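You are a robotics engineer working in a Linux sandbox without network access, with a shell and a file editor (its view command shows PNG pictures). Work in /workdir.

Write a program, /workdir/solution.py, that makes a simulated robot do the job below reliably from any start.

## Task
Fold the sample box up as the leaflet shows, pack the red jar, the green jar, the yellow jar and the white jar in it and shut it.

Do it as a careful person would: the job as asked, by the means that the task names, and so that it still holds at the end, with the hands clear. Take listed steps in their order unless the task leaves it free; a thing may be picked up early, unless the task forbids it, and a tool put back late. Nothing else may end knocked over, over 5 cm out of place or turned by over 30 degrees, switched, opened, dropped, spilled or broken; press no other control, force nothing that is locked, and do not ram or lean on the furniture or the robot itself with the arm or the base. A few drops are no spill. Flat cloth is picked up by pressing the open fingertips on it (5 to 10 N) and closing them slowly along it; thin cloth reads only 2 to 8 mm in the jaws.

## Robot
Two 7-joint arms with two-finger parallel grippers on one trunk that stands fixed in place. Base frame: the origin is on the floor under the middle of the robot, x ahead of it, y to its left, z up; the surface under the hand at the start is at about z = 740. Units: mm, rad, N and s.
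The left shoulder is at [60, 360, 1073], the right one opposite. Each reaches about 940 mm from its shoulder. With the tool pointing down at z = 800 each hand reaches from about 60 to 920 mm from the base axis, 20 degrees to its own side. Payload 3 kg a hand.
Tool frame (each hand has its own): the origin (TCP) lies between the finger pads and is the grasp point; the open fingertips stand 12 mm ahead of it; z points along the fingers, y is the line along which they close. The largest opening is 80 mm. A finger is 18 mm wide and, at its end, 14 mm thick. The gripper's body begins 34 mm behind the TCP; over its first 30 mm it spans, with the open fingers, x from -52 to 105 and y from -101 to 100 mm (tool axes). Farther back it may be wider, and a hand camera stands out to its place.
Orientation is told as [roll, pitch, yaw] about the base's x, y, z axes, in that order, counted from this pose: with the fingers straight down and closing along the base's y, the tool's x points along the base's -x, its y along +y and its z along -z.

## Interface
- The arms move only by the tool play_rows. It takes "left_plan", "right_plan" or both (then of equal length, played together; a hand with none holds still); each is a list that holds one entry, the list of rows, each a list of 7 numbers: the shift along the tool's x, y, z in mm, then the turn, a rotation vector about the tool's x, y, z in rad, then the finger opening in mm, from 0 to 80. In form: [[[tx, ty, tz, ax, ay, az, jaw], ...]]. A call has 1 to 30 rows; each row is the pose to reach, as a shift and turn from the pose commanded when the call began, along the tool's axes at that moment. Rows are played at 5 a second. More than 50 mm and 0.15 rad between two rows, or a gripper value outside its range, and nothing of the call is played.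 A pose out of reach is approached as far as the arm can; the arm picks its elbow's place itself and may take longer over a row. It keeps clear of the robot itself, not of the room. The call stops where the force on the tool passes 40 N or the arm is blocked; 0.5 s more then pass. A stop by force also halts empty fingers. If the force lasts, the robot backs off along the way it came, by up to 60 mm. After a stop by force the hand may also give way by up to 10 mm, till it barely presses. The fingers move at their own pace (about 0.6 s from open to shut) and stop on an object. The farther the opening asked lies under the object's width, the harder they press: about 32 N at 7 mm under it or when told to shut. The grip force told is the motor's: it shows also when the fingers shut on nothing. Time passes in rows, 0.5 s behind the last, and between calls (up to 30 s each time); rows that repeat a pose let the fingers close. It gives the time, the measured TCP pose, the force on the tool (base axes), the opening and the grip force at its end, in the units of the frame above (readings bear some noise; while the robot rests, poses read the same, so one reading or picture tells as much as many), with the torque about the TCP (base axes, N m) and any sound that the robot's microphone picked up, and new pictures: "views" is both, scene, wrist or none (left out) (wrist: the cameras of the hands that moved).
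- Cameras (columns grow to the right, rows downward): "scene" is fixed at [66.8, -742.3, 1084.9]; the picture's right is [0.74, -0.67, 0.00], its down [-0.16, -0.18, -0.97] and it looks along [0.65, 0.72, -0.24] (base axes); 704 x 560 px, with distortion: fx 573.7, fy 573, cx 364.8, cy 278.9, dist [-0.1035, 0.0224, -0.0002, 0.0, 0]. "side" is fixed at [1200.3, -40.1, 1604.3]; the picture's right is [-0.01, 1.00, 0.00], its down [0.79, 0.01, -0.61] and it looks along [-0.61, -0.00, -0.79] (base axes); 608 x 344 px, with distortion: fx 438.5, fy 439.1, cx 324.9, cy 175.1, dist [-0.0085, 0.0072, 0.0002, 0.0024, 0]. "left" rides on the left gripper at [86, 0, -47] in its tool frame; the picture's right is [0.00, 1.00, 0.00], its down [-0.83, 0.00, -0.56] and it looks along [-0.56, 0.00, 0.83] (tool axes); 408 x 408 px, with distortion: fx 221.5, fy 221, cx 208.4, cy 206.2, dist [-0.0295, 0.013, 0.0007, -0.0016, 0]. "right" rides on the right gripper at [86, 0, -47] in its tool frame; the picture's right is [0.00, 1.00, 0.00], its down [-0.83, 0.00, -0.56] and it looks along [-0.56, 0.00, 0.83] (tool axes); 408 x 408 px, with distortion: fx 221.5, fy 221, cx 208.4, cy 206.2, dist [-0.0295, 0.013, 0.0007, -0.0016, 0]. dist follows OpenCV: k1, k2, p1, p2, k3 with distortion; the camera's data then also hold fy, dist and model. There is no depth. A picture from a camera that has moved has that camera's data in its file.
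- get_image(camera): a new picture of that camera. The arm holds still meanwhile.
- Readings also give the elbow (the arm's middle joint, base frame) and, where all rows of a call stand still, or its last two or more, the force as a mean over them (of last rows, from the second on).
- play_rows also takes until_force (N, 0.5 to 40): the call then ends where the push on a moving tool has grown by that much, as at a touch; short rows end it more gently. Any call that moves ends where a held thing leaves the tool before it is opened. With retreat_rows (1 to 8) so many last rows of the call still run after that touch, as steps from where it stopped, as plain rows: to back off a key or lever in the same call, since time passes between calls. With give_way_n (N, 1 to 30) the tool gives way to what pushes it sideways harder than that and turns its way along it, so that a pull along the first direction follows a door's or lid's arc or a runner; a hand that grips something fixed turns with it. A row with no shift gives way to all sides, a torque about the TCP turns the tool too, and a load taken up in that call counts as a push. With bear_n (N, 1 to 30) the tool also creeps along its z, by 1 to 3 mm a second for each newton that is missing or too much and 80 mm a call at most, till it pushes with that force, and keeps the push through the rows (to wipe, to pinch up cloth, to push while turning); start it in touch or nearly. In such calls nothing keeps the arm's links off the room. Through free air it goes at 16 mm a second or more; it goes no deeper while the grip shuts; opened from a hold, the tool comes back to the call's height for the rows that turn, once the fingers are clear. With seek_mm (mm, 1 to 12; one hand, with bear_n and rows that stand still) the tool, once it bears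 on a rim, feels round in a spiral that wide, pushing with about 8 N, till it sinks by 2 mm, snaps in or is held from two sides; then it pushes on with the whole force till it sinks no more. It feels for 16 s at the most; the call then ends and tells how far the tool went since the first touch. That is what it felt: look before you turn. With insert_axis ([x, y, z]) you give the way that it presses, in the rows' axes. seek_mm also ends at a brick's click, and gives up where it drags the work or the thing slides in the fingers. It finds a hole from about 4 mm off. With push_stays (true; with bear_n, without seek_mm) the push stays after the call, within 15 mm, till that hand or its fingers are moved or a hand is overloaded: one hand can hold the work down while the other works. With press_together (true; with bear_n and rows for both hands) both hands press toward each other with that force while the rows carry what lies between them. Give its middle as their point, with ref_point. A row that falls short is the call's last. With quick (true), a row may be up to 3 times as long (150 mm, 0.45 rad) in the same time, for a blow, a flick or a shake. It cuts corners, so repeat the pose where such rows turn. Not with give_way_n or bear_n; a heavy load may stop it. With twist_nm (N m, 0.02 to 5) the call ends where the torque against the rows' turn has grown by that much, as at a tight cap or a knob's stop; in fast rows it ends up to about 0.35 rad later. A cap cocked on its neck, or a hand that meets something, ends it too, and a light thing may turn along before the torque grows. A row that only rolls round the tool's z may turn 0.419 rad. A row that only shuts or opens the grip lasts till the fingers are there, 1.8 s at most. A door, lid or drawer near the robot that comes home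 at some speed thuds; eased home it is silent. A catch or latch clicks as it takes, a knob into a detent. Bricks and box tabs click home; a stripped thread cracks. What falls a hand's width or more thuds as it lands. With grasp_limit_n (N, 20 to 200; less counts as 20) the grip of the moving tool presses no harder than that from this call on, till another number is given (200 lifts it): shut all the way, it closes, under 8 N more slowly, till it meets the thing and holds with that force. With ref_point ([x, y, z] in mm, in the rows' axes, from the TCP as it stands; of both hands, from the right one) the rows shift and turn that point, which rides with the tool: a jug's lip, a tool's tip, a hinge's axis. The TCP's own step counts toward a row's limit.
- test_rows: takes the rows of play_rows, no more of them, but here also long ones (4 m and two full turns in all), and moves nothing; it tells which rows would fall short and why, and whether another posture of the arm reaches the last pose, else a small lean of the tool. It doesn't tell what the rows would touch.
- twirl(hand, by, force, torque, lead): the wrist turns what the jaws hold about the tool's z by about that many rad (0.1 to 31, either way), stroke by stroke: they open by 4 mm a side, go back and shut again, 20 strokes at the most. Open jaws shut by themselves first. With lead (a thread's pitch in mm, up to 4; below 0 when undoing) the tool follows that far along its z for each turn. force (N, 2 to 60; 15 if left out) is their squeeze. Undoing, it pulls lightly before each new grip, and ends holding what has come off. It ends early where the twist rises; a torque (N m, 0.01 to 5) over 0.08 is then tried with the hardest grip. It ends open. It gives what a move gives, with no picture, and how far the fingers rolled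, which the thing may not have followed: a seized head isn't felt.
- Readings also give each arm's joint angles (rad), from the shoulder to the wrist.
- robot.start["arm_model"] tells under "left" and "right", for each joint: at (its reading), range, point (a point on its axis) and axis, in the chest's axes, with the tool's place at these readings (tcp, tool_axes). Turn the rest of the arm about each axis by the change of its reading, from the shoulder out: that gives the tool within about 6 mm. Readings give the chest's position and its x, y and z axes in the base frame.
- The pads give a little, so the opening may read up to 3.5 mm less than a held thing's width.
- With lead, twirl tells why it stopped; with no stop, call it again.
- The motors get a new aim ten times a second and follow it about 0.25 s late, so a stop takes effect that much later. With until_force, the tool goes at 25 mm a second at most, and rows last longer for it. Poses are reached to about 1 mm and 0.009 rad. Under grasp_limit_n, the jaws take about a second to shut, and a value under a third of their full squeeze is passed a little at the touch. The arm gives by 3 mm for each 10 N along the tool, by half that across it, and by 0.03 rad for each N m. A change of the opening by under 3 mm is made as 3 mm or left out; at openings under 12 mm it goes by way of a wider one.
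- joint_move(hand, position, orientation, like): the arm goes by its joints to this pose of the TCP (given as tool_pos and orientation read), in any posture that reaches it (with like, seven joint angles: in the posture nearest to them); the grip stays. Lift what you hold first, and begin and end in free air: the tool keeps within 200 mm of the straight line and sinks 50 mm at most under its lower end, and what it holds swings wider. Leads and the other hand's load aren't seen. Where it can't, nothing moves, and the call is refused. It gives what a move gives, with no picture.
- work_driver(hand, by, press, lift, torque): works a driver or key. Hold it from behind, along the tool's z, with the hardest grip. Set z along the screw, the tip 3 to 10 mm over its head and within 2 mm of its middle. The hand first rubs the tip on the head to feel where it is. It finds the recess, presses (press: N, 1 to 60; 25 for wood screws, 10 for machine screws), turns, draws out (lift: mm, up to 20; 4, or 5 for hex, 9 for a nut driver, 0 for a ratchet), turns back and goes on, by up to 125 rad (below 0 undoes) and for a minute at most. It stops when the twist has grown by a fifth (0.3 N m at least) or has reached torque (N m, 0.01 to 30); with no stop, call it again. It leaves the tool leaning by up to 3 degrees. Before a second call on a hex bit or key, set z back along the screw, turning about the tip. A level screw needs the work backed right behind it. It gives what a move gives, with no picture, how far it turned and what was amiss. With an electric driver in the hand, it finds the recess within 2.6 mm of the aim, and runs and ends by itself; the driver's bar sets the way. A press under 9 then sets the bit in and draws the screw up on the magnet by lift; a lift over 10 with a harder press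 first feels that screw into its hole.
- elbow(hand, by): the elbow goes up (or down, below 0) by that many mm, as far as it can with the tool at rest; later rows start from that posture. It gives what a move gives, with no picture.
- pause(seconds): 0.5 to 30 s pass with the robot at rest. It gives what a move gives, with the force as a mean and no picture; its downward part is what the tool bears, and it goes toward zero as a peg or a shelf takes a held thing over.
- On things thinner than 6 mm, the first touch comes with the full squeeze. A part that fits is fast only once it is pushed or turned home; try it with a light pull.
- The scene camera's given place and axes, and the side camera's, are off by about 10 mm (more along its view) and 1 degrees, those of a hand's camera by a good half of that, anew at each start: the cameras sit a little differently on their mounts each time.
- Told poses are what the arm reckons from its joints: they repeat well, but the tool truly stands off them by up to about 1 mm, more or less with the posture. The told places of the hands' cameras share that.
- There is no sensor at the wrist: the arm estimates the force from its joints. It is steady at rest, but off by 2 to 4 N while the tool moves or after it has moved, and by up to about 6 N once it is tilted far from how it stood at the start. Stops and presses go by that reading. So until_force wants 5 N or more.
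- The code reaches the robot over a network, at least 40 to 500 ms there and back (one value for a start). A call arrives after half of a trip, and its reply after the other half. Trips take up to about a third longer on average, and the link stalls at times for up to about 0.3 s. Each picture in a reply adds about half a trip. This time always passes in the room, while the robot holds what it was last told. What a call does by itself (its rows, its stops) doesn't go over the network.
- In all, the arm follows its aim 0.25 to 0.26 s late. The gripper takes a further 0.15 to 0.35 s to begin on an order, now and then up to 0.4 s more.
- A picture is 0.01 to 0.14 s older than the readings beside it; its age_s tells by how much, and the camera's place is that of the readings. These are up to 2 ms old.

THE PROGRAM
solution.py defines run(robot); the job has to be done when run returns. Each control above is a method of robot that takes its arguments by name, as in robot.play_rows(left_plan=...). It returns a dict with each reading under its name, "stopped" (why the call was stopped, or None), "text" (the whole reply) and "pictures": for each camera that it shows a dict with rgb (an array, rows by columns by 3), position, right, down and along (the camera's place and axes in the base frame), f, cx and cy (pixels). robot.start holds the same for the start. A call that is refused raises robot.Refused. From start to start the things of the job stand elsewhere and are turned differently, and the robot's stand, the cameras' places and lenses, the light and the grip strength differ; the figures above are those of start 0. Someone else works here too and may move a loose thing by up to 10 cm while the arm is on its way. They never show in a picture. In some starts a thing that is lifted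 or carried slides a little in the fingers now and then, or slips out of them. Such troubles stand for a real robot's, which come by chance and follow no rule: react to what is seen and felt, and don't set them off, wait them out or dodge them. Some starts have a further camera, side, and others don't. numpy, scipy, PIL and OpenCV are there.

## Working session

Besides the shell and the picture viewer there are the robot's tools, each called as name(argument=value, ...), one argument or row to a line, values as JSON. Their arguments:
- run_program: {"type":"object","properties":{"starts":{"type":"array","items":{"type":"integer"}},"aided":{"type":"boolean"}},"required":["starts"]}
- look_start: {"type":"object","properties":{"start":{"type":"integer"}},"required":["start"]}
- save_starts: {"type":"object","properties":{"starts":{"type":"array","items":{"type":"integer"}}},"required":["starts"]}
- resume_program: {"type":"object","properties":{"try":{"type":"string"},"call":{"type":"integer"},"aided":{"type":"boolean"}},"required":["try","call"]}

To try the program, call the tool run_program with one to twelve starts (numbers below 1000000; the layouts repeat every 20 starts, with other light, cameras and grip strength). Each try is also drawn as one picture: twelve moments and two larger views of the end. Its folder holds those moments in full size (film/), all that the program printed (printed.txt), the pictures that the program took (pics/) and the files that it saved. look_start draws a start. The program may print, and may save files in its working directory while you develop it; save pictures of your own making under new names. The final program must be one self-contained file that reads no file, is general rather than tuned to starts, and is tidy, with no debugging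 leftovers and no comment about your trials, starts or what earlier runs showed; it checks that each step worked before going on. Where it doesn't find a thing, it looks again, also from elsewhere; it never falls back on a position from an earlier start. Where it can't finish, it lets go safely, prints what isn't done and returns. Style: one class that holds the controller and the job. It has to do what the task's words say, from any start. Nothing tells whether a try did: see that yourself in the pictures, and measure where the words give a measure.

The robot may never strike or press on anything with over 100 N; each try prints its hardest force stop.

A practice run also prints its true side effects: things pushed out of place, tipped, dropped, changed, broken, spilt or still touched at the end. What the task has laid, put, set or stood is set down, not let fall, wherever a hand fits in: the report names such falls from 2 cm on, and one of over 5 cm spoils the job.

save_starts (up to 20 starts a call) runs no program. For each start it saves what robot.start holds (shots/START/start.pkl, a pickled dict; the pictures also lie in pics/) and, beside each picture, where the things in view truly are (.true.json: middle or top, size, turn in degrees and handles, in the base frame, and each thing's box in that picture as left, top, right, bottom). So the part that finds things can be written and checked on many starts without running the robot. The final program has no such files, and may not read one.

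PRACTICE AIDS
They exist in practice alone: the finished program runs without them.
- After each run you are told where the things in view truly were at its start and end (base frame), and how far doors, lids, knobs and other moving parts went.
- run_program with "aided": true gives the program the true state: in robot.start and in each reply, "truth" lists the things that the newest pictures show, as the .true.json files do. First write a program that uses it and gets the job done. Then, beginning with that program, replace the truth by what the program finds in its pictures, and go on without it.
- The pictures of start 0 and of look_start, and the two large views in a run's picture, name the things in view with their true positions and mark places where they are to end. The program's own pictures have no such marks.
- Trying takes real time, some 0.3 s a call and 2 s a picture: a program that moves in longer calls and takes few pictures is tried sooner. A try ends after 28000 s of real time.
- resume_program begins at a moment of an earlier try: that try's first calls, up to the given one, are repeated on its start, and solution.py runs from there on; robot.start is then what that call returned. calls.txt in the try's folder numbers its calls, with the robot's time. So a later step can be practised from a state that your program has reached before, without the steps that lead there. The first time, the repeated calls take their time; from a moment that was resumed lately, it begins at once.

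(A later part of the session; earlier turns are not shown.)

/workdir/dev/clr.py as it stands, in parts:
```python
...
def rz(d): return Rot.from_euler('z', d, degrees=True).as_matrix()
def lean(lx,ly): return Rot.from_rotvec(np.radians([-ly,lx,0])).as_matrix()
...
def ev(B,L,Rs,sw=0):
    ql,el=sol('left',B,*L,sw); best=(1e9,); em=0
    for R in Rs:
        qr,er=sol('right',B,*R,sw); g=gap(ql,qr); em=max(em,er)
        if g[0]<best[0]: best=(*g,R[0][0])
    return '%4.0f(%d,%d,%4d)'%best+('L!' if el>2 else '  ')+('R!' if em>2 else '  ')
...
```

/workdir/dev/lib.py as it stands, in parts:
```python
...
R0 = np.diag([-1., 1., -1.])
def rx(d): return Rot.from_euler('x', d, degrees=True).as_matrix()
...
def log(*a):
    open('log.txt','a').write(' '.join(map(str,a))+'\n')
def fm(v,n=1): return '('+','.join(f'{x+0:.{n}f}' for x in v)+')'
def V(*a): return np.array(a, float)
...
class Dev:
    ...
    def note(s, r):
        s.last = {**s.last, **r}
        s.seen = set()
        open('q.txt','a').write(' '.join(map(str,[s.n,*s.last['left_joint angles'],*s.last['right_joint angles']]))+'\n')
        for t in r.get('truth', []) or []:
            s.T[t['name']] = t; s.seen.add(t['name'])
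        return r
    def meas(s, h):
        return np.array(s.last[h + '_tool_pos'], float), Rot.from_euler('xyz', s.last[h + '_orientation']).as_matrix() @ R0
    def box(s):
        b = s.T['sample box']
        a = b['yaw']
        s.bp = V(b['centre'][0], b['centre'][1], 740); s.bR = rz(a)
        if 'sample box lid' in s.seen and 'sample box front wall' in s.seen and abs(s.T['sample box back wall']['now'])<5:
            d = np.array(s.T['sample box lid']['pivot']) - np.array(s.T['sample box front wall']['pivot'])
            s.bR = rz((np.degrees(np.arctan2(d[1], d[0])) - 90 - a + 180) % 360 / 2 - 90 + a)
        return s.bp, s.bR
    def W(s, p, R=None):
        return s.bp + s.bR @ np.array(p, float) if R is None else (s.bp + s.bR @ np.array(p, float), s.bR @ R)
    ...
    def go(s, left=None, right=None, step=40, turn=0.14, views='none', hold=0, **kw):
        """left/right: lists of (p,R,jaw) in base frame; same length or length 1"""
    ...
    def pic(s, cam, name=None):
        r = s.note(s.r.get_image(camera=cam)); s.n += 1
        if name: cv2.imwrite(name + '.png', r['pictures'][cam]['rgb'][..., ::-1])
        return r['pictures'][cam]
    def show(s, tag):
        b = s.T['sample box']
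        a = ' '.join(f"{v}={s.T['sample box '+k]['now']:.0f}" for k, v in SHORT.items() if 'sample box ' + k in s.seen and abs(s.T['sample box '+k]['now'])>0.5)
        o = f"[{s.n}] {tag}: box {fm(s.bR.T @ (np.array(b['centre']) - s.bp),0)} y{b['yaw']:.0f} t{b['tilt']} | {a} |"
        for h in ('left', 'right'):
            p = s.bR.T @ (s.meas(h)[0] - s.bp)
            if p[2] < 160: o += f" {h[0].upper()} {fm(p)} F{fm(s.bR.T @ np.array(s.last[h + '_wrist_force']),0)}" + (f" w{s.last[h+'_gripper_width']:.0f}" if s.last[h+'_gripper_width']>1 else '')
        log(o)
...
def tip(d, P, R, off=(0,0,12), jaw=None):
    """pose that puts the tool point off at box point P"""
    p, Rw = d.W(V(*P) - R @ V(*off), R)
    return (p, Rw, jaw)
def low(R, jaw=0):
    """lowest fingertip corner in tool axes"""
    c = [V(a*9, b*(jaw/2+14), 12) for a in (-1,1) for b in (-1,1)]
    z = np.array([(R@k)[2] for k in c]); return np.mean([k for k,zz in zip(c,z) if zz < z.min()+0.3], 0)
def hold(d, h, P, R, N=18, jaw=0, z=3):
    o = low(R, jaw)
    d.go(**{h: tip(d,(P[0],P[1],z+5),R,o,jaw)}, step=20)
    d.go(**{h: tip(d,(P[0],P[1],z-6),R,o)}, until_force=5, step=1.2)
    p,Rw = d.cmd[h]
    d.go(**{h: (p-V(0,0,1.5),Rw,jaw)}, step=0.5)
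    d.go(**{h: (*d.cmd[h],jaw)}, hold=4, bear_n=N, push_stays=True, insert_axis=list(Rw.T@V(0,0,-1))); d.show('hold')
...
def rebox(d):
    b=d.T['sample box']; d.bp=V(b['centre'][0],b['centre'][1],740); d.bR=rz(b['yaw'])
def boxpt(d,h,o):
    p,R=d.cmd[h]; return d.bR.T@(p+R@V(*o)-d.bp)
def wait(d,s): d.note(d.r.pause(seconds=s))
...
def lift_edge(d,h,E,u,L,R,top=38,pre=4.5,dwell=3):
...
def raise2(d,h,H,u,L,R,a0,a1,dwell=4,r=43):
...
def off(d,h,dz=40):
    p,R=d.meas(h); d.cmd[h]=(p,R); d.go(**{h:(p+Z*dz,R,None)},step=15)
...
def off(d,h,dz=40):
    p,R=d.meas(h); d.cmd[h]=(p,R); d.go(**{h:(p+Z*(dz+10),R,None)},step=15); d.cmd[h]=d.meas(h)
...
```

View /tmp/m.png

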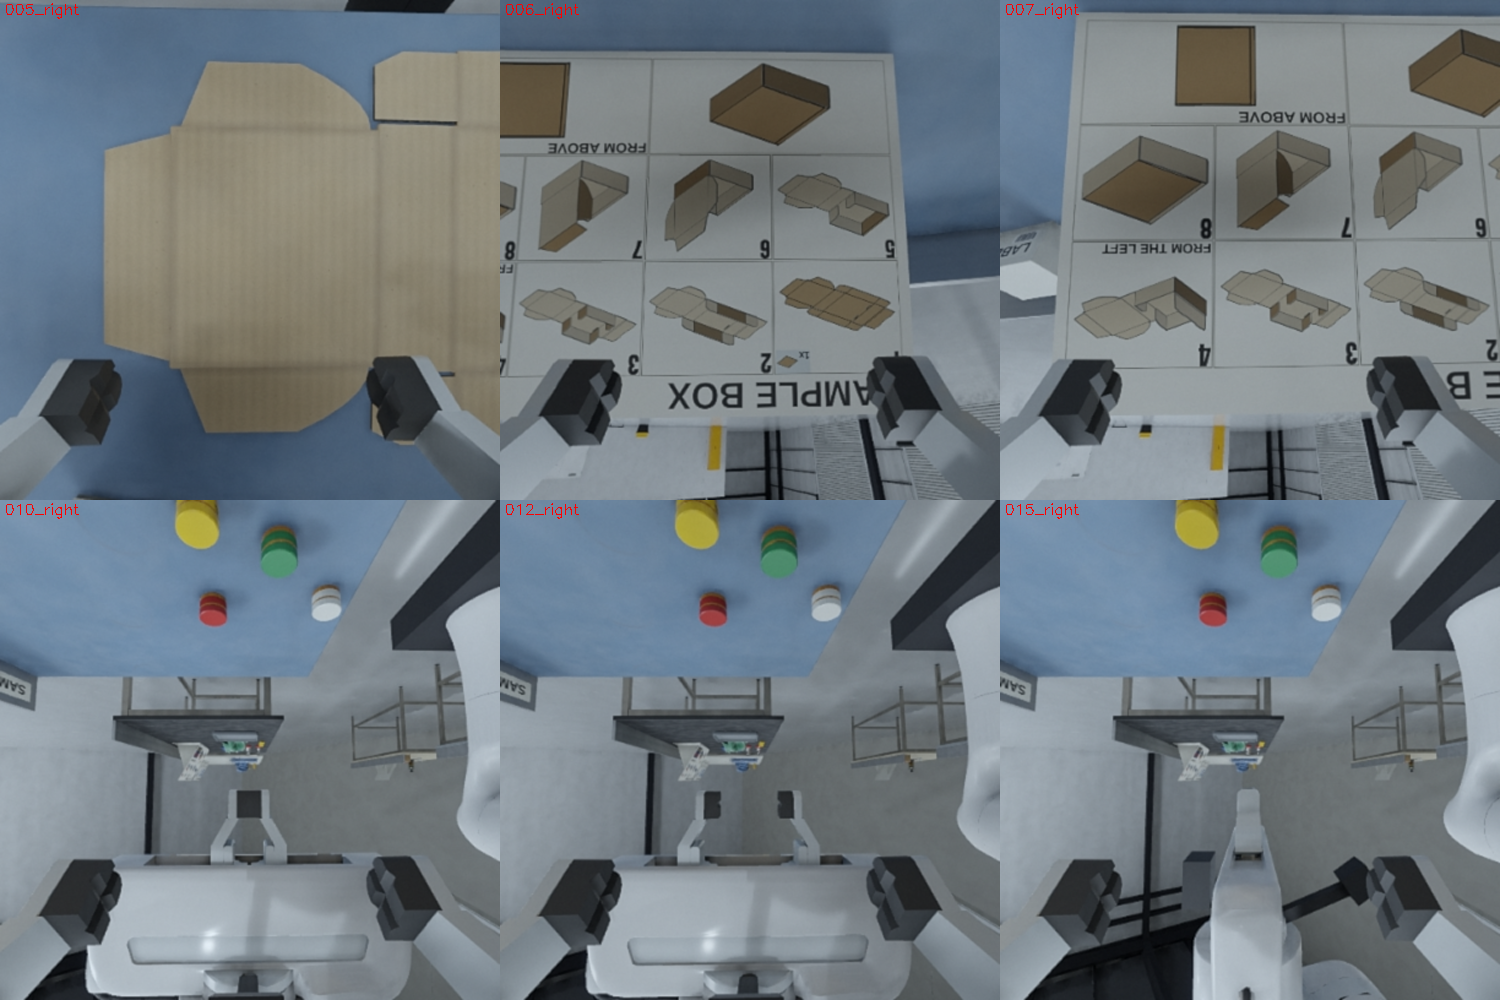

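```bash
cd /workdir; cat > /tmp/c.py <<'E'
import sys; sys.path.insert(0,'/workdir/dev')
from clr import *
Bs=[(459,-100,180),(460,0,180),(460,80,180),(530,0,180),(600,0,180),(600,-60,180),(520,0,160),(520,0,200)]
print(Bs)
for Yh in (150,160):
 for l1,l2,yr in((15,20,90),(20,20,90),(20,30,-90),(15,35,-90)):
  print(Yh,l1,l2,yr,*[ev(B,((0,Yh,3),lean(0,-l1)@rz(-90)@D),[((x,240,z),lean(0,l2)@rz(yr)@D) for x,z in((146,1),(96,33),(70,27),(-70,27),(-146,1))]) for B in Bs])
E
python3 /tmp/c.py; cat runs/027_start2/log.txt | head -30; tail -3 runs/025_start2/calls.txt
```

```text
[(459, -100, 180), (460, 0, 180), (460, 80, 180), (530, 0, 180), (600, 0, 180), (600, -60, 180), (520, 0, 160), (520, 0, 200)]
150 15 20 90   37(6,5,  70)       38(6,5, -70)       37(6,5, -70)       37(6,5, -70)       39(6,5, -70)       37(6,5, -70)       37(6,5, -70)  R!   37(6,5, -70)    
150 20 20 90   57(6,5,  70)       58(6,5, -70)       57(6,5, -70)       57(6,5, -70)       59(6,5, -70)       58(6,5, -70)       57(6,5, -70)  R!   57(6,5, -70)    
150 20 30 -90   44(8,8,  70)       44(8,8,  70)       44(8,8,  70)       44(8,8,  70)       44(8,8, -70)       44(8,8, -70)       44(8,8,  70)  R!   44(8,8,  70)    
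150 15 35 -90   46(8,8,  70)       46(8,8,  70)       46(8,8, -70)       46(8,8, -70)       46(8,8,  70)       46(8,8, -70)       46(8,8,  70)  R!   46(8,8,  70)    
160 15 20 90   27(6,5,  70)       29(6,5, -70)       27(6,5, -70)       27(6,5, -70)       29(6,5, -70)       27(6,5, -70)       27(6,5, -70)  R!   27(6,5, -70)    
160 20 20 90   48(6,5,  70)       49(6,5, -70)       49(6,5, -70)       49(6,5, -70)       49(8,8, -70)       49(6,5, -70)       48(6,5, -70)  R!   49(6,5, -70)    
160 20 30 -90   35(8,8,  70)       35(8,8,  70)       35(8,8,  70)       35(8,8,  70)       35(8,8, -70)       35(8,8, -70)       35(8,8,  70)  R!   35(8,8,  70)    
160 15 35 -90   37(7,8,  70)       37(7,8,  70)       37(7,8,  70)       37(7,8,  70)       37(7,8,  70)       37(7,8,  70)       37(7,8,  70)  R!   37(7,8,  70)    
  SHORT right [ 9.8 20.3  0. ] 
  stopped: stopped in row 9 (left hand): the force on the tool changed by as much as was asked; the commanded pose now li
[7] hold: box (0,1,2) y-180 t0 | Ls=89 Rs=89 Lbe=85 Rbe=87 in=101 | L (-0.7,164.1,15.6) F(5,-6,26) w49 R (140.5,221.1,122.2) F(2,-2,-0)
  stopped: stopped in row 4 (left hand): the force on the tool passed its limit at 40 N (the readings are from after the 
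190 316.6 s play_rows
191 316.7 s get_image
192 316.8 s get_image
```

```bash
cd /workdir; cat >> dev/lib.py <<'E'
def posture(d,h,pose):
    p,R,j=pose; s=-1 if h=='left' else 1
    w=p-R[:,2]*207
    az=np.arctan2(w[1]+s*360,w[0]-60); yaw=np.arctan2(-R[1,0],-R[0,0]); q7=(az-yaw+np.pi)%(2*np.pi)-np.pi
    r=d.note(d.r.joint_move(hand=h,position=list(map(float,p)),orientation=list(map(float,Rot.from_matrix(R@R0.T).as_euler('xyz'))),like=[float(x) for x in (s*az,0.3,0,2.0,0,0.8,s*q7)])); d.n+=1
    d.cmd[h]=(p,R); log('posture',h,fm(r[h+'_joint angles'],2),fm(d.meas(h)[0]-p),r['stopped'])
    if j is not None: d.go(**{h:(p,R,j)})
E
cat > dev/e15.py <<'E'
def run(robot):
    d = Dev(robot); d.pic('side'); d.box(); rebox(d); d.jaw.update(left=40,right=36)
    RR=rz(90)@D; RL=lean(0,-18)@rz(-90)@D; RP=lean(0,20)@RR
    posture(d,'right',tip(d,(60,260,150),RP,jaw=0))
    posture(d,'left',tip(d,(0,0,150),RL,jaw=50))
    d.go(left=[tip(d,(0,160,110),RL,jaw=50),tip(d,(0,160,20),RL,jaw=50)])
    hold(d,'left',(0,152),RL,N=25,jaw=50)
    d.pic('side')
    global face
    def face(R,u):
        t=-(R.T@u); c=[V(a*9,b*14,12) for a in(-1,1) for b in(-1,1)]
        sc=[(R@k)@(-u)*3-(R@k)[2] for k in c]
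        return np.mean([k for k,x in zip(c,sc) if x>max(sc)-0.3],0)
    for sx in (1,-1):
        d.go(right=[tip(d,(sx*120,255,85),RP,jaw=0),tip(d,(sx*140,232,50),RP,jaw=0)])
        lift_edge(d,'right',(sx*125,243,0),(sx,0,0),43,RP,top=42,pre=4)
        raise2(d,'right',(sx*82,243,1.5),(sx,0,0),43,RP,14,135,dwell=6,r=32)
        d.go(right=tip(d,(sx*120,255,85),RP,jaw=0)); d.pic('side'); d.show('wing')
    d.go(right=tip(d,(0,335,70),D,jaw=0))
    lift_edge(d,'right',(0,316.5,0),(0,1,0),44,D,top=42,pre=4)
    d.go(right=tip(d,(0,335,50),lean(0,15)@D,jaw=0))
    raise2(d,'right',(0,272.5,1.5),(0,1,0),44,lean(0,15)@D,14,140,dwell=6,r=33)
    d.pic('side'); d.show('end'); d.pic('scene')
E
cat dev/lib.py dev/e15.py > solution.py
cat > /tmp/c.py <<'E'
import sys; sys.path.insert(0,'/workdir/dev')
from clr import *
Bs=[(459,-100,180),(460,0,180)]
for l,R in((0,D),(15,D),(20,rz(90)@D)):
  print(l,*[ev(B,((0,161,6),lean(0,-18)@rz(-90)@D),[((0,y,z),lean(0,l)@R) for y,z in((338,1),(300,33),(262,27))]) for B in Bs])
E
python3 /tmp/c.py
```

```text
0  -30(8,8,   0)      -30(8,8,   0)    
15   -3(8,8,   0)       -3(8,8,   0)    
20   44(8,8,   0)       44(8,8,   0)    
```

```bash
cd /workdir; cat >> dev/lib.py <<'E'
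def face(R,u):
    c=[V(a*9,b*14,12) for a in(-1,1) for b in(-1,1)]
    sc=[(R@k)@(-u)*3-(R@k)[2] for k in c]
    return np.mean([k for k,x in zip(c,sc) if x>max(sc)-0.3],0)
def raise2(d,h,H,u,L,R,a0,a1,dwell=4,r=43):
    H=V(*H); u=V(*u); o=face(R,u); g=lambda P,**k: d.go(**{h:tip(d,P,R,o,0)},**k)
    zmin=2.0+(R@o)[2]-(R@low(R))[2]
    def pt(a):
        t=np.radians(a); e=u*np.cos(t)+Z*np.sin(t); n=u*np.sin(t)-Z*np.cos(t)
        if a<90:
            c=H+L*e+1.5*n; return c-Z*min(c[2]-zmin,np.interp(a,[10,30,90],[6,10,L-r]))
        return H+r*e+1.5*n
    P=pt(a0); g(P+u*10+Z*40); g(P+u*10,step=8)
    w=[tip(d,pt(a),R,o) for a in np.linspace(a0,a1,int((a1-a0)/6)+2)]
    d.go(**{h:w},step=10); d.show('over'); wait(d,dwell)
    d.go(**{h:[tip(d,pt(a),R,o) for a in np.linspace(a1,0.45*a1,6)]},step=14); P=boxpt(d,h,o); g(P+u*6+Z*45); d.show('rest')
E
cat > dev/e15.py <<'E'
def run(robot):
    d = Dev(robot); d.pic('side'); d.box(); rebox(d); d.jaw.update(left=40,right=36)
    RR=rz(90)@D; RL=lean(0,-18)@rz(-90)@D; RP=lean(0,20)@RR
    posture(d,'right',tip(d,(60,260,150),RP,jaw=0))
    posture(d,'left',tip(d,(0,0,150),RL,jaw=50))
    d.go(left=[tip(d,(0,160,110),RL,jaw=50),tip(d,(0,160,20),RL,jaw=50)])
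    hold(d,'left',(0,152),RL,N=25,jaw=50)
    d.pic('side')
    for sx in (1,-1):
        d.go(right=[tip(d,(sx*120,255,85),RP,jaw=0),tip(d,(sx*140,232,50),RP,jaw=0)])
        lift_edge(d,'right',(sx*125,243,0),(sx,0,0),43,RP,top=42,pre=4)
        raise2(d,'right',(sx*82,243,1.5),(sx,0,0),43,RP,14,135,dwell=6,r=32)
        d.go(right=tip(d,(sx*120,255,85),RP,jaw=0)); d.pic('side'); d.show('wing')
    d.go(right=[tip(d,(0,345,90),RP,jaw=0),tip(d,(0,345,70),D,jaw=0)])
    lift_edge(d,'right',(0,316.5,0),(0,1,0),44,D,top=42,pre=4)
    d.go(right=[tip(d,(0,350,60),D,jaw=0),tip(d,(0,350,60),RP,jaw=0)])
    raise2(d,'right',(0,272.5,1.5),(0,1,0),44,RP,18,140,dwell=6,r=33)
    d.pic('side'); d.show('end'); d.pic('scene')
E
cat dev/lib.py dev/e15.py > solution.py
```

```text
(no output)
```

resume_program(
  try="025_start2",
  call=192,
  aided=true,
)

```text
start 2: the program ran to its end; ended at 443 s after 63 calls; force stops 0; side effects: sample box lid is still touched; picture: runs/028_start2/film.png
truly, at the start (base frame, mm): sample box middle [470.0, -57.0, 741.0], turned 180.0 degrees; red jar middle [502.0, 350.0, 755.0], turned -162.0 degrees; sample box inside top [470.0, -58.0, 743.0], turned 180.0 degrees; green jar middle [417.0, 248.0, 755.0], turned 177.0 degrees; yellow jar middle [497.0, 210.0, 755.0], turned -104.0 degrees; white jar middle [342.0, 332.0, 755.0], turned 156.0 degrees; box leaflet middle [766.0, -203.0, 873.0], turned -100.0 degrees; sample box left side middle [583.0, -57.0, 741.0], turned to -0.0 degrees (shut 90.0, open 0.0); sample box left front ear middle [584.0, 45.0, 741.0], turned to -0.0 degrees (shut 90.0, open 0.0); sample box left back ear middle [582.0, -160.0, 741.0], turned to 0.0 degrees (shut 90.0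, open 0.0); sample box front wall middle [471.0, 47.0, 741.0], turned to -0.0 degrees (shut 90.0, open 0.0); sample box back wall middle [469.0, -160.0, 741.0], turned to -0.0 degrees (shut 90.0, open 0.0); sample box wall top middle [471.0, 76.0, 741.0], turned to -0.0 degrees (shut 90.0, open 0.0); sample box inner wall middle [471.0, 106.0, 741.0], turned to -0.0 degrees (shut 90.0, open 0.0); sample box left lid wing middle [571.0, -262.0, 741.0], turned to 0.0 degrees (shut 90.0, open 0.0); sample box lid middle [469.0, -258.0, 741.0], turned to 0.0 degrees (shut 90.0, open 0.0)
truly, at the end (base frame, mm): sample box middle [462.0, -102.0, 742.0], turned -180.0 degrees; red jar middle [502.0, 350.0, 755.0], turned -162.0 degrees; sample box inside top [462.0, -104.0, 743.0], turned -180.0 degrees; green jar middle [417.0, 248.0, 755.0], turned 177.0 degrees; yellow jar middle [497.0, 210.0, 755.0], turned -104.0 degrees; white jar middle [342.0, 332.0, 755.0], turned 156.0 degrees; sample box lid middle [463.0, -303.0, 741.0], turned to 0.1 degrees (shut 90.0, open 0.0); sample box back wall middle [463.0, -205.0, 741.0], turned to -0.1 degrees (shut 90.0, open 0.0); sample box lid flap middle [464.0, -377.0, 763.0], turned to 83.6 degrees (shut 90.0, open 0.0); sample box left lid wing middle [549.0, -306.0, 761.0], turned to 80.0 degrees (shut 90.0, open 0.0); sample box right back ear middle [405.0, -177.0, 769.0], turned to 86.9 degrees (shut 90.0, open 0.0); sample box left back ear middle [520.0, -178.0, 769.0], turned to 85.0 degrees (shut 90.0, open 0.0); sample box right lid wing middle [361.0, -307.0, 746.0], turned to 13.3 degrees (shut 90.0, open 0.0); sample box right side middle [375.0, -103.0, 768.0], turned to 88.7 degrees (shut 90.0, open 0.0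); sample box left side middle [549.0, -102.0, 768.0], turned to 88.7 degrees (shut 90.0, open 0.0); sample box inner wall middle [462.0, -33.0, 770.0], turned to 100.1 degrees (shut 90.0, open 0.0)
truly, parts that move: sample box left side turns from 90 (shut) to 0 (open) degrees: -0 at the start, -0 to 88.7 on the way, 88.7 at the end; sample box left front ear turns from 90 (shut) to 0 (open) degrees: -0 at the start, -0 to 89.6 on the way, 89.6 at the end; sample box left back ear turns from 90 (shut) to 0 (open) degrees: 0 at the start, 0 to 85.1 on the way, 85 at the end; sample box front wall turns from 90 (shut) to 0 (open) degrees: -0 at the start, -0 to 89.6 on the way, 89.6 at the end; sample box back wall turns from 90 (shut) to 0 (open) degrees: -0 at the start, -0.2 to -0 on the way, -0.1 at the end; sample box wall top turns from 90 (shut) to 0 (open) degrees: -0 at the start, -0 to 77.5 on the way, 77.5 at the end; sample box inner wall turns from 90 (shut) to 0 (open) degrees: -0 at the start, -0 to 101.6 on the way, 100.1 at the end; sample box left lid wing turns from 90 (shut) to 0 (open) degrees: 0 at the start, 0 to 136.7 on the way, 80 at the end
```

```bash
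cd /workdir; dev/LL
```

```text
/workdir/runs/028_start2
posture right (-0.65,-0.29,0.57,2.84,0.78,0.76,-2.31) (-0.1,-0.1,0.0) None
posture left (0.63,0.34,0.21,2.17,0.36,0.43,-1.06) (0.2,-0.0,0.1) None
  stopped: stopped in row 8 (left hand)
[10] hold: box (-1,2,1) y-180 t0 | in=101 | L (-1.2,158.1,17.1) F(8,-2,25) w50
  stopped: stopped in row 6 (right hand)
  stopped: stopped in row 13 (right hand)
[17] edge (122.6,243.0,1.3): box (-1,2,2) y-180 t0 | in=100 Rw=1 | L (-2.0,158.1,17.3) F(5,-2,25) w50 R F(3,-1,1)
[19] lifted: box (-3,2,2) | in=100 Rw=32 | L (-4.6,158.0,17.2) F(1,-3,25) w50 R F(13,3,1)
[20] off: box (-3,2,2) | in=100 Rw=13 | L (-4.6,158.0,17.2) F(0,-2,25) w50 R F(2,-2,1)
[23] over: box (-3,2,2) | in=100 Rw=13 | L (-4.6,158.1,17.2) F(2,-3,26) w50 R F(2,-1,-0)
[25] rest: box (-3,2,2) | in=100 Rw=13 | L (-4.6,158.2,17.2) F(1,-3,26) w50 R F(1,-1,0)
[27] wing: box (-3,2,2) | in=100 Rw=13 | L (-4.6,158.2,17.2) F(1,-2,25) w50 R F(3,-2,-0)
  stopped: stopped in row 6 (right hand)
  stopped: stopped in row 5 (right hand)
[33] edge (-132.2,243.0,1.4): box (-3,2,2) | in=100 Lw=1 Rw=13 | L (-4.3,158.5,17.2) F(1,-2,25) w50 R F(2,-1,1)
[35] lifted: box (-3,3,2) y-180 t0 | in=100 Lw=37 Rw=13 | L (-3.1,159.1,17.2) F(2,-2,25) w50 R F(-6,1,3)
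[36] off: box (-3,3,2) y-180 t0 | Lw=16 Rw=13 | L (-3.0,159.1,17.2) F(2,-2,25) w50 R F(2,-1,0)
[39] over: box (-3,3,2) y-180 t0 | in=100 Lw=136 Rw=13 | L (-3.0,159.2,17.2) F(2,-2,25) w50 R F(-2,-1,0)
[41] rest: box (-3,3,2) y-180 t0 | in=100 Lw=80 Rw=13 | L (-3.0,159.2,17.2) F(2,-1,25) w50 R F(1,-2,-0)
[43] wing: box (-3,3,2) y-180 t0 | in=100 Lw=80 Rw=13 | L (-3.0,159.2,17.2) F(2,-2,25) w50 R F(1,-1,1)
  stopped: stopped in row 6 (right hand)
  stopped: stopped in row 8 (right hand)
[49] edge (-0.0,319.8,1.3): box (-3,3,2) y-180 t0 | in=100 Lw=80 Rw=13 | L (-2.9,159.2,17.2) F(0,0,24) w50 R F(3,2,0)
[51] lifted: box (-3,2,2) y-180 t0 | in=100 Lw=80 Rw=13 flap=39 | L (-3.0,158.6,17.2) F(2,-4,25) w50 R F(4,14,7)
[52] off: box (-3,2,2) y-180 t0 | in=100 Lw=80 Rw=13 flap=17 | L (-3.0,158.6,17.2) F(3,-4,26) w50 R F(1,-1,0)
[56] over: box (-3,2,2) y-180 t0 | in=100 Lw=80 Rw=13 flap=143 | L (-3.0,158.6,17.2) F(1,-2,24) w50 R F(4,1,3)
[58] rest: box (-3,2,2) y-180 t0 | in=100 Lw=80 Rw=13 flap=84 | L (-3.1,158.7,17.2) F(1,-2,24) w50 R F(1,-2,-0)
[59] end: box (-3,2,2) y-180 t0 | in=100 Lw=80 Rw=13 flap=84 | L (-3.1,158.7,17.2) F(1,-2,24) w50 R F(1,-2,-0)
```

```bash
cd /workdir; cat >> dev/lib.py <<'E'
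def sound(r):
    t=[l for l in r['text'].split('\n') if any(k in l for k in('sound','click','hear','thud','microph'))]
    k=[x for x in r if x not in ('stopped','text','t','pictures','truth') and not x.startswith(('left_','right_','chest'))]
    if t or k: log('  SOUND',t,k)
def raise3(d,h,H,u,L,R,a1,a0=15,dwell=6,r=32):
    H=V(*H); u=V(*u); o=face(R,u); g=lambda P,**k: d.go(**{h:tip(d,P,R,o,0)},**k)
    z=2.0+(R@o)[2]-(R@low(R))[2]
    P=H+u*(L+6); P[2]=z
    g(P+Z*40); g(P,step=8)
    res=g(P-u*14,step=1.2,until_force=5); Q=boxpt(d,h,o); d.show(f'touch {fm(Q)}')
    if res['stopped']: H=Q-u*(L*np.cos(np.radians(a0))); H[2]=1.5
    dz=1.5+L*np.sin(np.radians(a0))-z
    def pt(a):
        t=np.radians(a); e=u*np.cos(t)+Z*np.sin(t); n=u*np.sin(t)-Z*np.cos(t)
        if a<90: return H+(L-np.interp(a,[40,80],[2.5,0]))*e+np.interp(a,[40,80],[0,1.5])*n-Z*np.interp(a,[a0,30,90],[dz,max(dz,12),L-r])
        return H+r*e+1.5*n
    w=[tip(d,pt(a),R,o) for a in np.linspace(a0,a1,int((a1-a0)/6)+2)]
    d.go(**{h:w},step=10); d.show('over'); wait(d,dwell)
    d.go(**{h:[tip(d,pt(a),R,o) for a in np.linspace(a1,0.45*a1,6)]},step=14); P=boxpt(d,h,o); g(P+u*6+Z*45); d.show('rest')
def pack(d,name,X,Y):
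    c=V(*d.T[name]['centre']); R=d.bR@D; p=V(c[0],c[1],740+22)
    d.go(left=[(d.cmd['left'][0],d.cmd['left'][1],62),(p+Z*90,R,62),(p,R,62)],step=30)
    r=d.go(left=(p,R,0),hold=3); f0=d.note(d.r.pause(seconds=0.5))['left_wrist_force']; log(name,r['left_gripper_width'],r['left_gripper_force'])
    d.go(left=(p+Z*90,R,0),step=30); f1=d.note(d.r.pause(seconds=0.5))['left_wrist_force']; log(f0,f1)
    q=d.W((X,Y,25)); Rb=d.bR@rz(90)@D; 
    d.go(left=[(q+Z*90,R,0),(q+Z*8,R,0)],step=30)
    d.go(left=(q-Z*4,R,0),step=1.2,until_force=5); d.show('set')
    p=d.cmd['left'][0]; d.go(left=(p,R,47),hold=3); d.go(left=(p+Z*90,R,47),step=30)
E
sed -i 's/R=d.bR@D; p=V(c\[0\]/R=d.bR@rz(-90)@D; p=V(c[0]/' dev/lib.py
cat > dev/e16.py <<'E'
def run(robot):
    d = Dev(robot); d.pic('side'); d.box(); rebox(d); d.jaw.update(left=50,right=0)
    RR=rz(90)@D; RL=lean(0,-18)@rz(-90)@D; RP=lean(0,20)@RR
    d.go(right=[tip(d,(0,335,90),RP,jaw=0),tip(d,(140,335,90),RP,jaw=0),tip(d,(140,235,70),RP,jaw=0)])
    raise3(d,'right',(82,243,1.5),(1,0,0),45.5,RP,140)
    d.go(right=tip(d,(60,330,150),RP,jaw=0))
    off(d,'left',100); d.pic('side'); rebox(d)
    R=rz(-90)@D
    d.go(left=[tip(d,(0,-73,110),R,jaw=70),tip(d,(0,-73,64),R,jaw=70)])
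    sound(d.go(left=tip(d,(0,-73,50),R,jaw=70),step=1.2,until_force=5)); d.show('touch top')
    for N in (10,20):
        sound(d.go(left=(*d.cmd['left'],70),hold=8,bear_n=N,views='scene')); d.pic('side'); d.show(f'press{N}')
    off(d,'left',50); d.pic('side'); rebox(d); d.show('pressed')
    for n,X,Y in (('red jar',-30,25),('yellow jar',30,25),('green jar',-30,-22),('white jar',30,-22)): pack(d,n,X,Y)
    d.pic('side'); d.show('end'); d.pic('left')
    for n in ('red','yellow','green','white'): log(fm(d.bR.T@(V(*d.T[n+' jar']['centre'])-d.bp)))
E
cat dev/lib.py dev/e16.py > solution.py; tail -2 runs/028_start2/calls.txt; head -3 runs/028_start2/calls.txt
```

```text
254 442.4 s get_image
255 442.6 s get_image
1 3.6 s play_rows
2 4.9 s play_rows
3 7.2 s play_rows
```

resume_program(
  try="028_start2",
  call=255,
  aided=true,
)

```text
start 2: the program ran to its end; ended at 556 s after 58 calls; force stops 0; side effects: none; picture: runs/029_start2/film.png
truly, at the start (base frame, mm): sample box middle [470.0, -57.0, 741.0], turned 180.0 degrees; red jar middle [502.0, 350.0, 755.0], turned -162.0 degrees; sample box inside top [470.0, -58.0, 743.0], turned 180.0 degrees; green jar middle [417.0, 248.0, 755.0], turned 177.0 degrees; yellow jar middle [497.0, 210.0, 755.0], turned -104.0 degrees; white jar middle [342.0, 332.0, 755.0], turned 156.0 degrees; box leaflet middle [766.0, -203.0, 873.0], turned -100.0 degrees; sample box left side middle [583.0, -57.0, 741.0], turned to -0.0 degrees (shut 90.0, open 0.0); sample box left front ear middle [584.0, 45.0, 741.0], turned to -0.0 degrees (shut 90.0, open 0.0); sample box left back ear middle [582.0, -160.0, 741.0], turned to 0.0 degrees (shut 90.0, open 0.0); sample box front wall middle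 [471.0, 47.0, 741.0], turned to -0.0 degrees (shut 90.0, open 0.0); sample box back wall middle [469.0, -160.0, 741.0], turned to -0.0 degrees (shut 90.0, open 0.0); sample box wall top middle [471.0, 76.0, 741.0], turned to -0.0 degrees (shut 90.0, open 0.0); sample box inner wall middle [471.0, 106.0, 741.0], turned to -0.0 degrees (shut 90.0, open 0.0); sample box left lid wing middle [571.0, -262.0, 741.0], turned to 0.0 degrees (shut 90.0, open 0.0); sample box lid middle [469.0, -258.0, 741.0], turned to 0.0 degrees (shut 90.0, open 0.0)
truly, at the end (base frame, mm): sample box middle [460.0, -101.0, 741.0], turned -180.0 degrees; red jar middle [489.0, -127.0, 758.0], turned -163.0 degrees; sample box inside top [460.0, -102.0, 743.0], turned -180.0 degrees; green jar middle [489.0, -79.0, 758.0], turned 177.0 degrees; yellow jar middle [429.0, -126.0, 758.0], turned -104.0 degrees; white jar middle [430.0, -79.0, 758.0], turned 156.0 degrees; sample box wall top middle [460.0, -27.0, 795.0], turned to 88.1 degrees (shut 90.0, open 0.0); sample box inner wall middle [460.0, -31.0, 769.0], turned to 91.1 degrees (shut 90.0, open 0.0); sample box right front ear middle [402.0, -28.0, 768.0], turned to 89.6 degrees (shut 90.0, open 0.0); sample box right side middle [373.0, -101.0, 768.0], turned to 89.1 degrees (shut 90.0, open 0.0); sample box front wall middle [459.0, -24.0, 768.0], turned to 89.5 degrees (shut 90.0, open 0.0); sample box right back ear middle [403.0, -176.0, 768.0], turned to 86.9 degrees (shut 90.0, open 0.0); sample box left front ear middle [517.0, -27.0, 768.0], turned to 89.6 degrees (shut 90.0, open 0.0); sample box left side middle [547.0, -100.0, 768.0], turned to 89.1 degrees (shut 90.0, open 0.0); sample box left back ear middle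 [518.0, -176.0, 768.0], turned to 84.9 degrees (shut 90.0, open 0.0); sample box lid flap middle [462.0, -376.0, 763.0], turned to 83.5 degrees (shut 90.0, open 0.0)
truly, parts that move: sample box left side turns from 90 (shut) to 0 (open) degrees: -0 at the start, -0 to 89.1 on the way, 89.1 at the end; sample box left front ear turns from 90 (shut) to 0 (open) degrees: -0 at the start, -0 to 90.8 on the way, 89.6 at the end; sample box left back ear turns from 90 (shut) to 0 (open) degrees: 0 at the start, 0 to 85.1 on the way, 84.9 at the end; sample box front wall turns from 90 (shut) to 0 (open) degrees: -0 at the start, -0 to 90.5 on the way, 89.5 at the end; sample box back wall turns from 90 (shut) to 0 (open) degrees: -0 at the start, -0.2 to -0 on the way, 0 at the end; sample box wall top turns from 90 (shut) to 0 (open) degrees: -0 at the start, -0 to 88.1 on the way, 88.1 at the end; sample box inner wall turns from 90 (shut) to 0 (open) degrees: -0 at the start, -0 to 101.6 on the way, 91.1 at the end; sample box left lid wing turns from 90 (shut) to 0 (open) degrees: 0 at the start, 0 to 136.7 on the way, 80 at the end
```

```bash
cd /workdir; dev/LL; tail -1 runs/029*/calls.txt
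```

```text
/workdir/runs/029_start2
  stopped: stopped in row 12 (right hand)
[5] touch (123.7,243.0,2.0): box (0,0,2) y-180 t0 | in=100 Lw=80 Rw=13 flap=84 | L (-0.3,156.8,17.4) F(1,-2,25) w50 R F(4,-2,1)
[6] over: box (0,0,2) | in=100 Lw=80 Rw=137 flap=84 | L (-1.3,156.9,17.3) F(0,-2,24) w50 R F(4,-2,4)
[8] rest: box (0,1,2) | in=100 Lw=80 Rw=80 flap=84 | L (-1.3,157.0,17.3) F(-1,0,23) w50 R F(2,-0,-0)
  SHORT left [ -4.    0.8 -16.9] 
  stopped: stopped in row 10 (left hand)
  SOUND ['heard: click, click'] ["left joints allow a turn about the tool's z of", 'heard', 'stopped in row 10 (left hand)']
[13] touch top: box (0,0,2) y-180 t0 | top=80 in=99 flap=84 | L (-1.0,-73.3,69.9) F(1,1,-0) w70
  SOUND [] ["left joints allow a turn about the tool's z of"]
[15] press10: box (0,0,1) y-180 t0 | Lfe=91 Rfe=91 top=81 in=98 flap=84 | L (-0.9,-72.4,69.1) F(2,0,10) w70
  SOUND [] ["left joints allow a turn about the tool's z of"]
[17] press20: box (0,0,1) y-180 t0 | Lfe=91 Rfe=91 top=88 in=91 flap=84 | L (-1.1,-72.2,68.6) F(5,-3,21) w70
  SHORT left [ -0.7   1.  -10.1] 
[19] pressed: box (0,0,2) y-180 t0 | top=88 in=91 flap=84 | L (-0.4,-74.2,118.5) F(1,1,-0) w70
red jar 38.2 35.9
[-0.4, -1.0, -0.7] [-2.3, -0.6, -2.3]
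  stopped: stopped in row 10 (left hand)
[24] set: box (0,0,1) y-180 t0 | top=88 in=91 | L (-29.9,25.0,25.6) F(3,2,-2) w38
yellow jar 37.8 36.2
[-1.3, -2.1, -0.1] [-2.2, -2.2, -1.4]
  stopped: stopped in row 9 (left hand)
[31] set: box (0,0,1) y-180 t0 | top=88 in=91 | L (30.6,25.2,25.3) F(1,2,-0) w38
green jar 38.2 36.0
[-2.0, 0.4, -0.7] [-2.4, -2.6, -1.8]
  stopped: stopped in row 7 (left hand)
[38] set: box (0,0,1) y-180 t0 | top=88 in=91 | L (-29.6,-21.6,25.9) F(1,2,0) w38
white jar 38.2 36.2
[-1.0, -1.8, 0.5] [-1.4, -1.1, -0.7]
  stopped: stopped in row 8 (left hand)
[45] set: box (0,0,1) y-180 t0 | top=88 in=91 | L (29.7,-21.6,26.0) F(1,1,1) w38
[48] end: box (0,0,1) y-180 t0 | top=88 in=91 flap=84 | L (30.2,-21.9,116.5) F(1,0,-1) w47
(-29.0,26.0,18.0)
(31.0,25.0,18.0)
(-29.0,-22.0,18.0)
(30.0,-22.0,18.0)
313 556.3 s get_image
```

```bash
cd /workdir; sed -i "s/^def sound(r):/def sound(r):\n    if r.get('heard'): log('  HEARD',r['heard'])\ndef sound0(r):/" dev/lib.py
python3 - <<'E'
s=open('/workdir/dev/lib.py').read()
s=s.replace("        s.seen = set()\n","        s.seen = set()\n        if r.get('heard'): log('  HEARD',r['heard'])\n")
open('/workdir/dev/lib.py','w').write(s)
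E
cat > dev/e17.py <<'E'
def run(robot):
    d = Dev(robot); d.pic('side'); d.box(); rebox(d); d.jaw.update(left=47,right=0)
    d.go(left=tip(d,(0,-300,200),rz(-90)@D,jaw=47))
    B=V(0,76.5,1.5)
    def ps(a,up=0,jaw=None):
        T=rx(a); R=T@lean(0,6)@D
        return tip(d,B+T@V(0,198,20)-R[:,2]*up,R,jaw=jaw)
    posture(d,'right',ps(0,90,40)); d.go(right=ps(0,0,40),step=20); d.go(right=ps(0,0,0),hold=3); d.show('pinch')
    for A in ((5,10,15,20),(25,30,35,40),(45,50,55,60,65,70)):
        d.go(right=[ps(a) for a in A],step=20,views='none'); d.pic('side'); d.show(f'a{A[-1]}')
    wait(d,5)
    d.go(right=[ps(a) for a in (62,54,46)],step=20); d.go(right=ps(46,0,40),hold=2); d.go(right=ps(46,45,40)); d.pic('side'); d.show('released')
    RR=rz(90)@D; o=V(-9,0,12)
    def p1(a,r=175): return tip(d,B+rx(a)@V(0,r,-1.5),lean(0,45)@RR,o,70)
    p,R=d.cmd['right']; d.go(right=(p+Z*50,R,None))
    posture(d,'right',tip(d,(0,300,200),lean(0,45)@RR,o,70))
    d.go(right=[tip(d,(0,290,100),lean(0,45)@RR,o,70),p1(28)]); d.pic('side'); d.show('behind')
    for A in ((35,42,49,56),(63,70,77),(82,86,90)):
        d.go(right=[p1(a) for a in A],step=15); d.pic('side'); d.show(f'a{A[-1]}')
    H=V(0,76.5,54.5)
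    def p2(b): return tip(d,H+rx(90+b)@V(0,122,-1.5),lean(0,np.interp(b,[0,70],[45,10]))@RR,o if b<40 else V(9,0,12),70)
    def p2(b):
        R=lean(0,np.interp(b,[0,70],[45,0]))@RR; n=rx(90+b)@V(0,0,1); c=np.array([R@V(a,0,0) for a in(-9,9)])
        return tip(d,H+rx(90+b)@V(0,122,-1.5-(c@n).max()),R,jaw=70)
    for A in ((6,12,18,24,30),(36,42,48,54),(58,62,66)):
        d.go(right=[p2(a) for a in A],step=15); d.pic('side'); d.show(f'b{A[-1]}')
    d.pic('scene')
    for b in (70,74,78):
        r=d.go(right=p2(b),step=2,until_force=7); d.pic('side'); d.show(f'b{b}')
        if r['stopped']: break
    d.pic('scene')
E
cat dev/lib.py dev/e17.py > solution.py
```

```text
(no output)
```

resume_program(
  try="029_start2",
  call=313,
  aided=true,
)

```text
start 2: the program ran to its end; ended at 608 s after 42 calls; force stops 0; side effects: none; picture: runs/030_start2/film.png
truly, at the start (base frame, mm): sample box middle [470.0, -57.0, 741.0], turned 180.0 degrees; red jar middle [502.0, 350.0, 755.0], turned -162.0 degrees; sample box inside top [470.0, -58.0, 743.0], turned 180.0 degrees; green jar middle [417.0, 248.0, 755.0], turned 177.0 degrees; yellow jar middle [497.0, 210.0, 755.0], turned -104.0 degrees; white jar middle [342.0, 332.0, 755.0], turned 156.0 degrees; box leaflet middle [766.0, -203.0, 873.0], turned -100.0 degrees; sample box left side middle [583.0, -57.0, 741.0], turned to -0.0 degrees (shut 90.0, open 0.0); sample box left front ear middle [584.0, 45.0, 741.0], turned to -0.0 degrees (shut 90.0, open 0.0); sample box left back ear middle [582.0, -160.0, 741.0], turned to 0.0 degrees (shut 90.0, open 0.0); sample box front wall middle [471.0, 47.0, 741.0], turned to -0.0 degrees (shut 90.0, open 0.0); sample box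 back wall middle [469.0, -160.0, 741.0], turned to -0.0 degrees (shut 90.0, open 0.0); sample box wall top middle [471.0, 76.0, 741.0], turned to -0.0 degrees (shut 90.0, open 0.0); sample box inner wall middle [471.0, 106.0, 741.0], turned to -0.0 degrees (shut 90.0, open 0.0); sample box left lid wing middle [571.0, -262.0, 741.0], turned to 0.0 degrees (shut 90.0, open 0.0); sample box lid middle [469.0, -258.0, 741.0], turned to 0.0 degrees (shut 90.0, open 0.0)
truly, at the end (base frame, mm): sample box middle [462.0, -73.0, 741.0], turned -180.0 degrees; red jar middle [491.0, -64.0, 758.0], turned -159.0 degrees; sample box inside top [462.0, -75.0, 743.0], turned -180.0 degrees; green jar middle [490.0, -25.0, 758.0], turned 179.0 degrees; yellow jar middle [430.0, -64.0, 758.0], turned -105.0 degrees; white jar middle [431.0, -25.0, 758.0], turned 157.0 degrees; sample box wall top middle [462.0, 0.0, 795.0], turned to 87.9 degrees (shut 90.0, open 0.0); sample box inner wall middle [462.0, -4.0, 769.0], turned to 91.4 degrees (shut 90.0, open 0.0); sample box front wall middle [462.0, 3.0, 768.0], turned to 89.5 degrees (shut 90.0, open 0.0); sample box right front ear middle [404.0, 0.0, 768.0], turned to 89.6 degrees (shut 90.0, open 0.0); sample box left front ear middle [519.0, 0.0, 768.0], turned to 89.6 degrees (shut 90.0, open 0.0); sample box right side middle [375.0, -73.0, 768.0], turned to 89.1 degrees (shut 90.0, open 0.0); sample box left side middle [549.0, -73.0, 768.0], turned to 89.1 degrees (shut 90.0, open 0.0); sample box right back ear middle [404.0, -148.0, 768.0], turned to 86.7 degrees (shut 90.0, open 0.0); sample box left back ear middle [519.0, -149.0, 768.0], turned to 84.8 degrees (shut 90.0, open 0.0); sample box back wall middle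 [462.0, -177.0, 742.0], turned to 0.4 degrees (shut 90.0, open 0.0)
truly, parts that move: sample box left side turns from 90 (shut) to 0 (open) degrees: -0 at the start, -0 to 89.1 on the way, 89.1 at the end; sample box left front ear turns from 90 (shut) to 0 (open) degrees: -0 at the start, -0 to 89.6 on the way, 89.6 at the end; sample box left back ear turns from 90 (shut) to 0 (open) degrees: 0 at the start, 0 to 85 on the way, 84.8 at the end; sample box front wall turns from 90 (shut) to 0 (open) degrees: -0 at the start, -0 to 90.5 on the way, 89.5 at the end; sample box back wall turns from 90 (shut) to 0 (open) degrees: -0 at the start, -0.1 to 12.4 on the way, 0.4 at the end; sample box wall top turns from 90 (shut) to 0 (open) degrees: -0 at the start, -0 to 88.1 on the way, 87.9 at the end; sample box inner wall turns from 90 (shut) to 0 (open) degrees: -0 at the start, -0 to 91.4 on the way, 91.4 at the end; sample box left lid wing turns from 90 (shut) to 0 (open) degrees: 0 at the start, 0 to 80 on the way, 79.9 at the end
```

```bash
cd /workdir; dev/LL; tail -1 runs/030*/calls.txt; ls runs/030*/pics | grep png | tr '\n' ' '
```

```text
/workdir/runs/030_start2
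posture right (-0.30,0.01,0.23,2.71,0.25,0.44,-0.29) (0.3,-0.4,0.3) None
[6] pinch: box (-0,-1,1) y-180 t0 | Rs=89 top=88 Lw=80 Rw=80 flap=84 | R F(3,-2,2) w2
[8] a20: box (-2,-1,3) y180 t1 | top=88 bw=11 lid=9 Lw=80 Rw=80 flap=82 | R F(1,1,0) w2
[10] a40: box (-3,-17,15) y180 t10 | top=88 bw=12 lid=11 Lw=80 Rw=80 flap=91 | R F(2,1,0) w2
[12] a70: box (-2,-78,32) y180 t24 | Rs=89 top=88 bw=9 lid=9 Lw=80 Rw=80 flap=112 |
[16] released: box (-2,-28,1) y-180 t0 | Rs=89 top=88 Lw=80 Rw=80 flap=84 |
posture right (0.04,-0.02,-0.46,2.50,0.77,1.17,-2.48) (-0.0,0.3,-0.4) None
[21] behind: box (-2,-28,1) y-180 t0 | Rs=89 top=88 Lw=80 Rw=80 flap=84 | R F(1,-1,2) w70
[23] a56: box (-2,-28,1) y-180 t0 | top=88 Lw=80 Rw=80 flap=84 | R F(2,-1,0) w70
[25] a77: box (-2,-28,1) y-180 t0 | top=88 Lw=80 Rw=80 flap=84 |
[27] a90: box (-2,-28,1) y-180 t0 | top=88 Lw=80 Rw=80 flap=84 |
[29] b30: box (-2,-28,1) y-180 t0 | top=88 Lw=80 Rw=80 |
[31] b54: box (-2,-28,1) y-180 t0 | top=88 Lw=80 Rw=80 | R F(2,-0,1) w70
[33] b66: box (-2,-28,1) y-180 t0 | top=88 Lw=80 Rw=80 | R F(1,-1,0) w70
[36] b70: box (-2,-28,1) y-180 t0 | top=88 Lw=80 Rw=80 | R F(1,-1,0) w70
[38] b74: box (-2,-28,1) y-180 t0 | top=88 Lw=80 Rw=80 | R F(1,-0,1) w70
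[40] b78: box (-2,-28,1) y-180 t0 | top=88 Lw=80 Rw=80 | R F(2,1,-0) w70
355 607.7 s get_image
374_left.png 375_side.png 382_side.png 384_side.png 386_side.png 392_side.png 397_side.png 399_side.png 401_side.png 403_side.png 405_side.png 407_side.png 409_side.png 410_scene.png 412_side.png 414_side.png 416_side.png 417_scene.png 
```

```bash
cd /workdir; cat > /tmp/c.py <<'E'
import sys; sys.path.insert(0,'/workdir/dev')
from clr import *
def rx(d): return Rot.from_euler('x', d, degrees=True).as_matrix()
Bs=[(459,-100,180),(460,0,180),(560,0,180),(600,-60,180)]
B=V(0,76.5,1.5)
for ll in (25,38):
 for a in (30,45,55,65):
  print(ll,a,*[ev(Bb,((0,-66,61),lean(0,-ll)@rz(-90)@D),[(B+rx(a)@V(0,193,20),rx(a+10)@D)]) for Bb in Bs])
H=V(0,76.5,54.5)
for ll in (25,38):
 for b,l in ((0,45),(30,45),(45,45),(55,45),(55,30),(70,30),(70,45)):
  print(ll,b,l,*[ev(Bb,((0,-66,61),lean(0,-ll)@rz(-90)@D),[(H+rx(90+b)@V(0,100,-3),lean(0,l)@rz(90)@D)]) for Bb in Bs])
E
python3 /tmp/c.py
```

```text
25 30  135(6,6,   0)      113(6,6,   0)      129(6,6,   0)      136(8,8,   0)    
25 45   57(6,6,   0)       42(6,6,   0)       53(6,6,   0)       61(6,6,   0)    
25 55    7(6,6,   0)       -4(6,6,   0)        3(6,6,   0)        8(6,6,   0)    
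25 65  -44(6,6,   0)      -44(6,6,   0)      -44(6,6,   0)      -44(6,6,   0)    
38 30  155(8,8,   0)      155(8,8,   0)      151(6,6,   0)      155(8,8,   0)    
38 45  101(7,6,   0)       87(6,6,   0)       75(6,6,   0)       84(6,6,   0)    
38 55   51(7,6,   0)       41(6,6,   0)       29(6,6,   0)       38(6,6,   0)    
38 65   -1(6,6,   0)       -5(6,6,   0)      -11(6,6,   0)       -6(6,6,   0)    
25 0 45  120(8,8,   0)      120(8,8,   0)      120(8,8,   0)      120(8,8,   0)    
25 30 45   69(8,8,   0)       69(8,8,   0)       69(8,8,   0)       69(8,8,   0)    
25 45 45   48(8,8,   0)       48(8,8,   0)       48(8,8,   0)       48(8,8,   0)    
25 55 45   39(8,8,   0)       39(8,8,   0)       39(8,8,   0)       39(8,8,   0)    
25 55 30   33(8,8,   0)       33(8,8,   0)       33(8,8,   0)       33(8,8,   0)    
25 70 30   22(8,8,   0)       22(8,8,   0)       22(8,8,   0)       22(8,8,   0)    
25 70 45   33(8,8,   0)       33(8,8,   0)       33(8,8,   0)       33(8,8,   0)    
38 0 45  139(8,8,   0)      139(8,8,   0)      139(8,8,   0)      139(8,8,   0)    
38 30 45   88(8,8,   0)       88(8,8,   0)       88(8,8,   0)       88(8,8,   0)    
38 45 45   66(8,8,   0)       66(8,8,   0)       67(8,8,   0)       67(8,8,   0)    
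38 55 45   57(8,8,   0)       57(8,8,   0)       57(8,8,   0)       57(8,8,   0)    
38 55 30   52(8,8,   0)       52(8,8,   0)       53(8,8,   0)       52(8,8,   0)    
38 70 30   39(8,8,   0)       39(8,8,   0)       39(8,8,   0)       39(8,8,   0)    
38 70 45   41(8,8,   0)       41(8,8,   0)       41(8,8,   0)       41(8,8,   0)    
```

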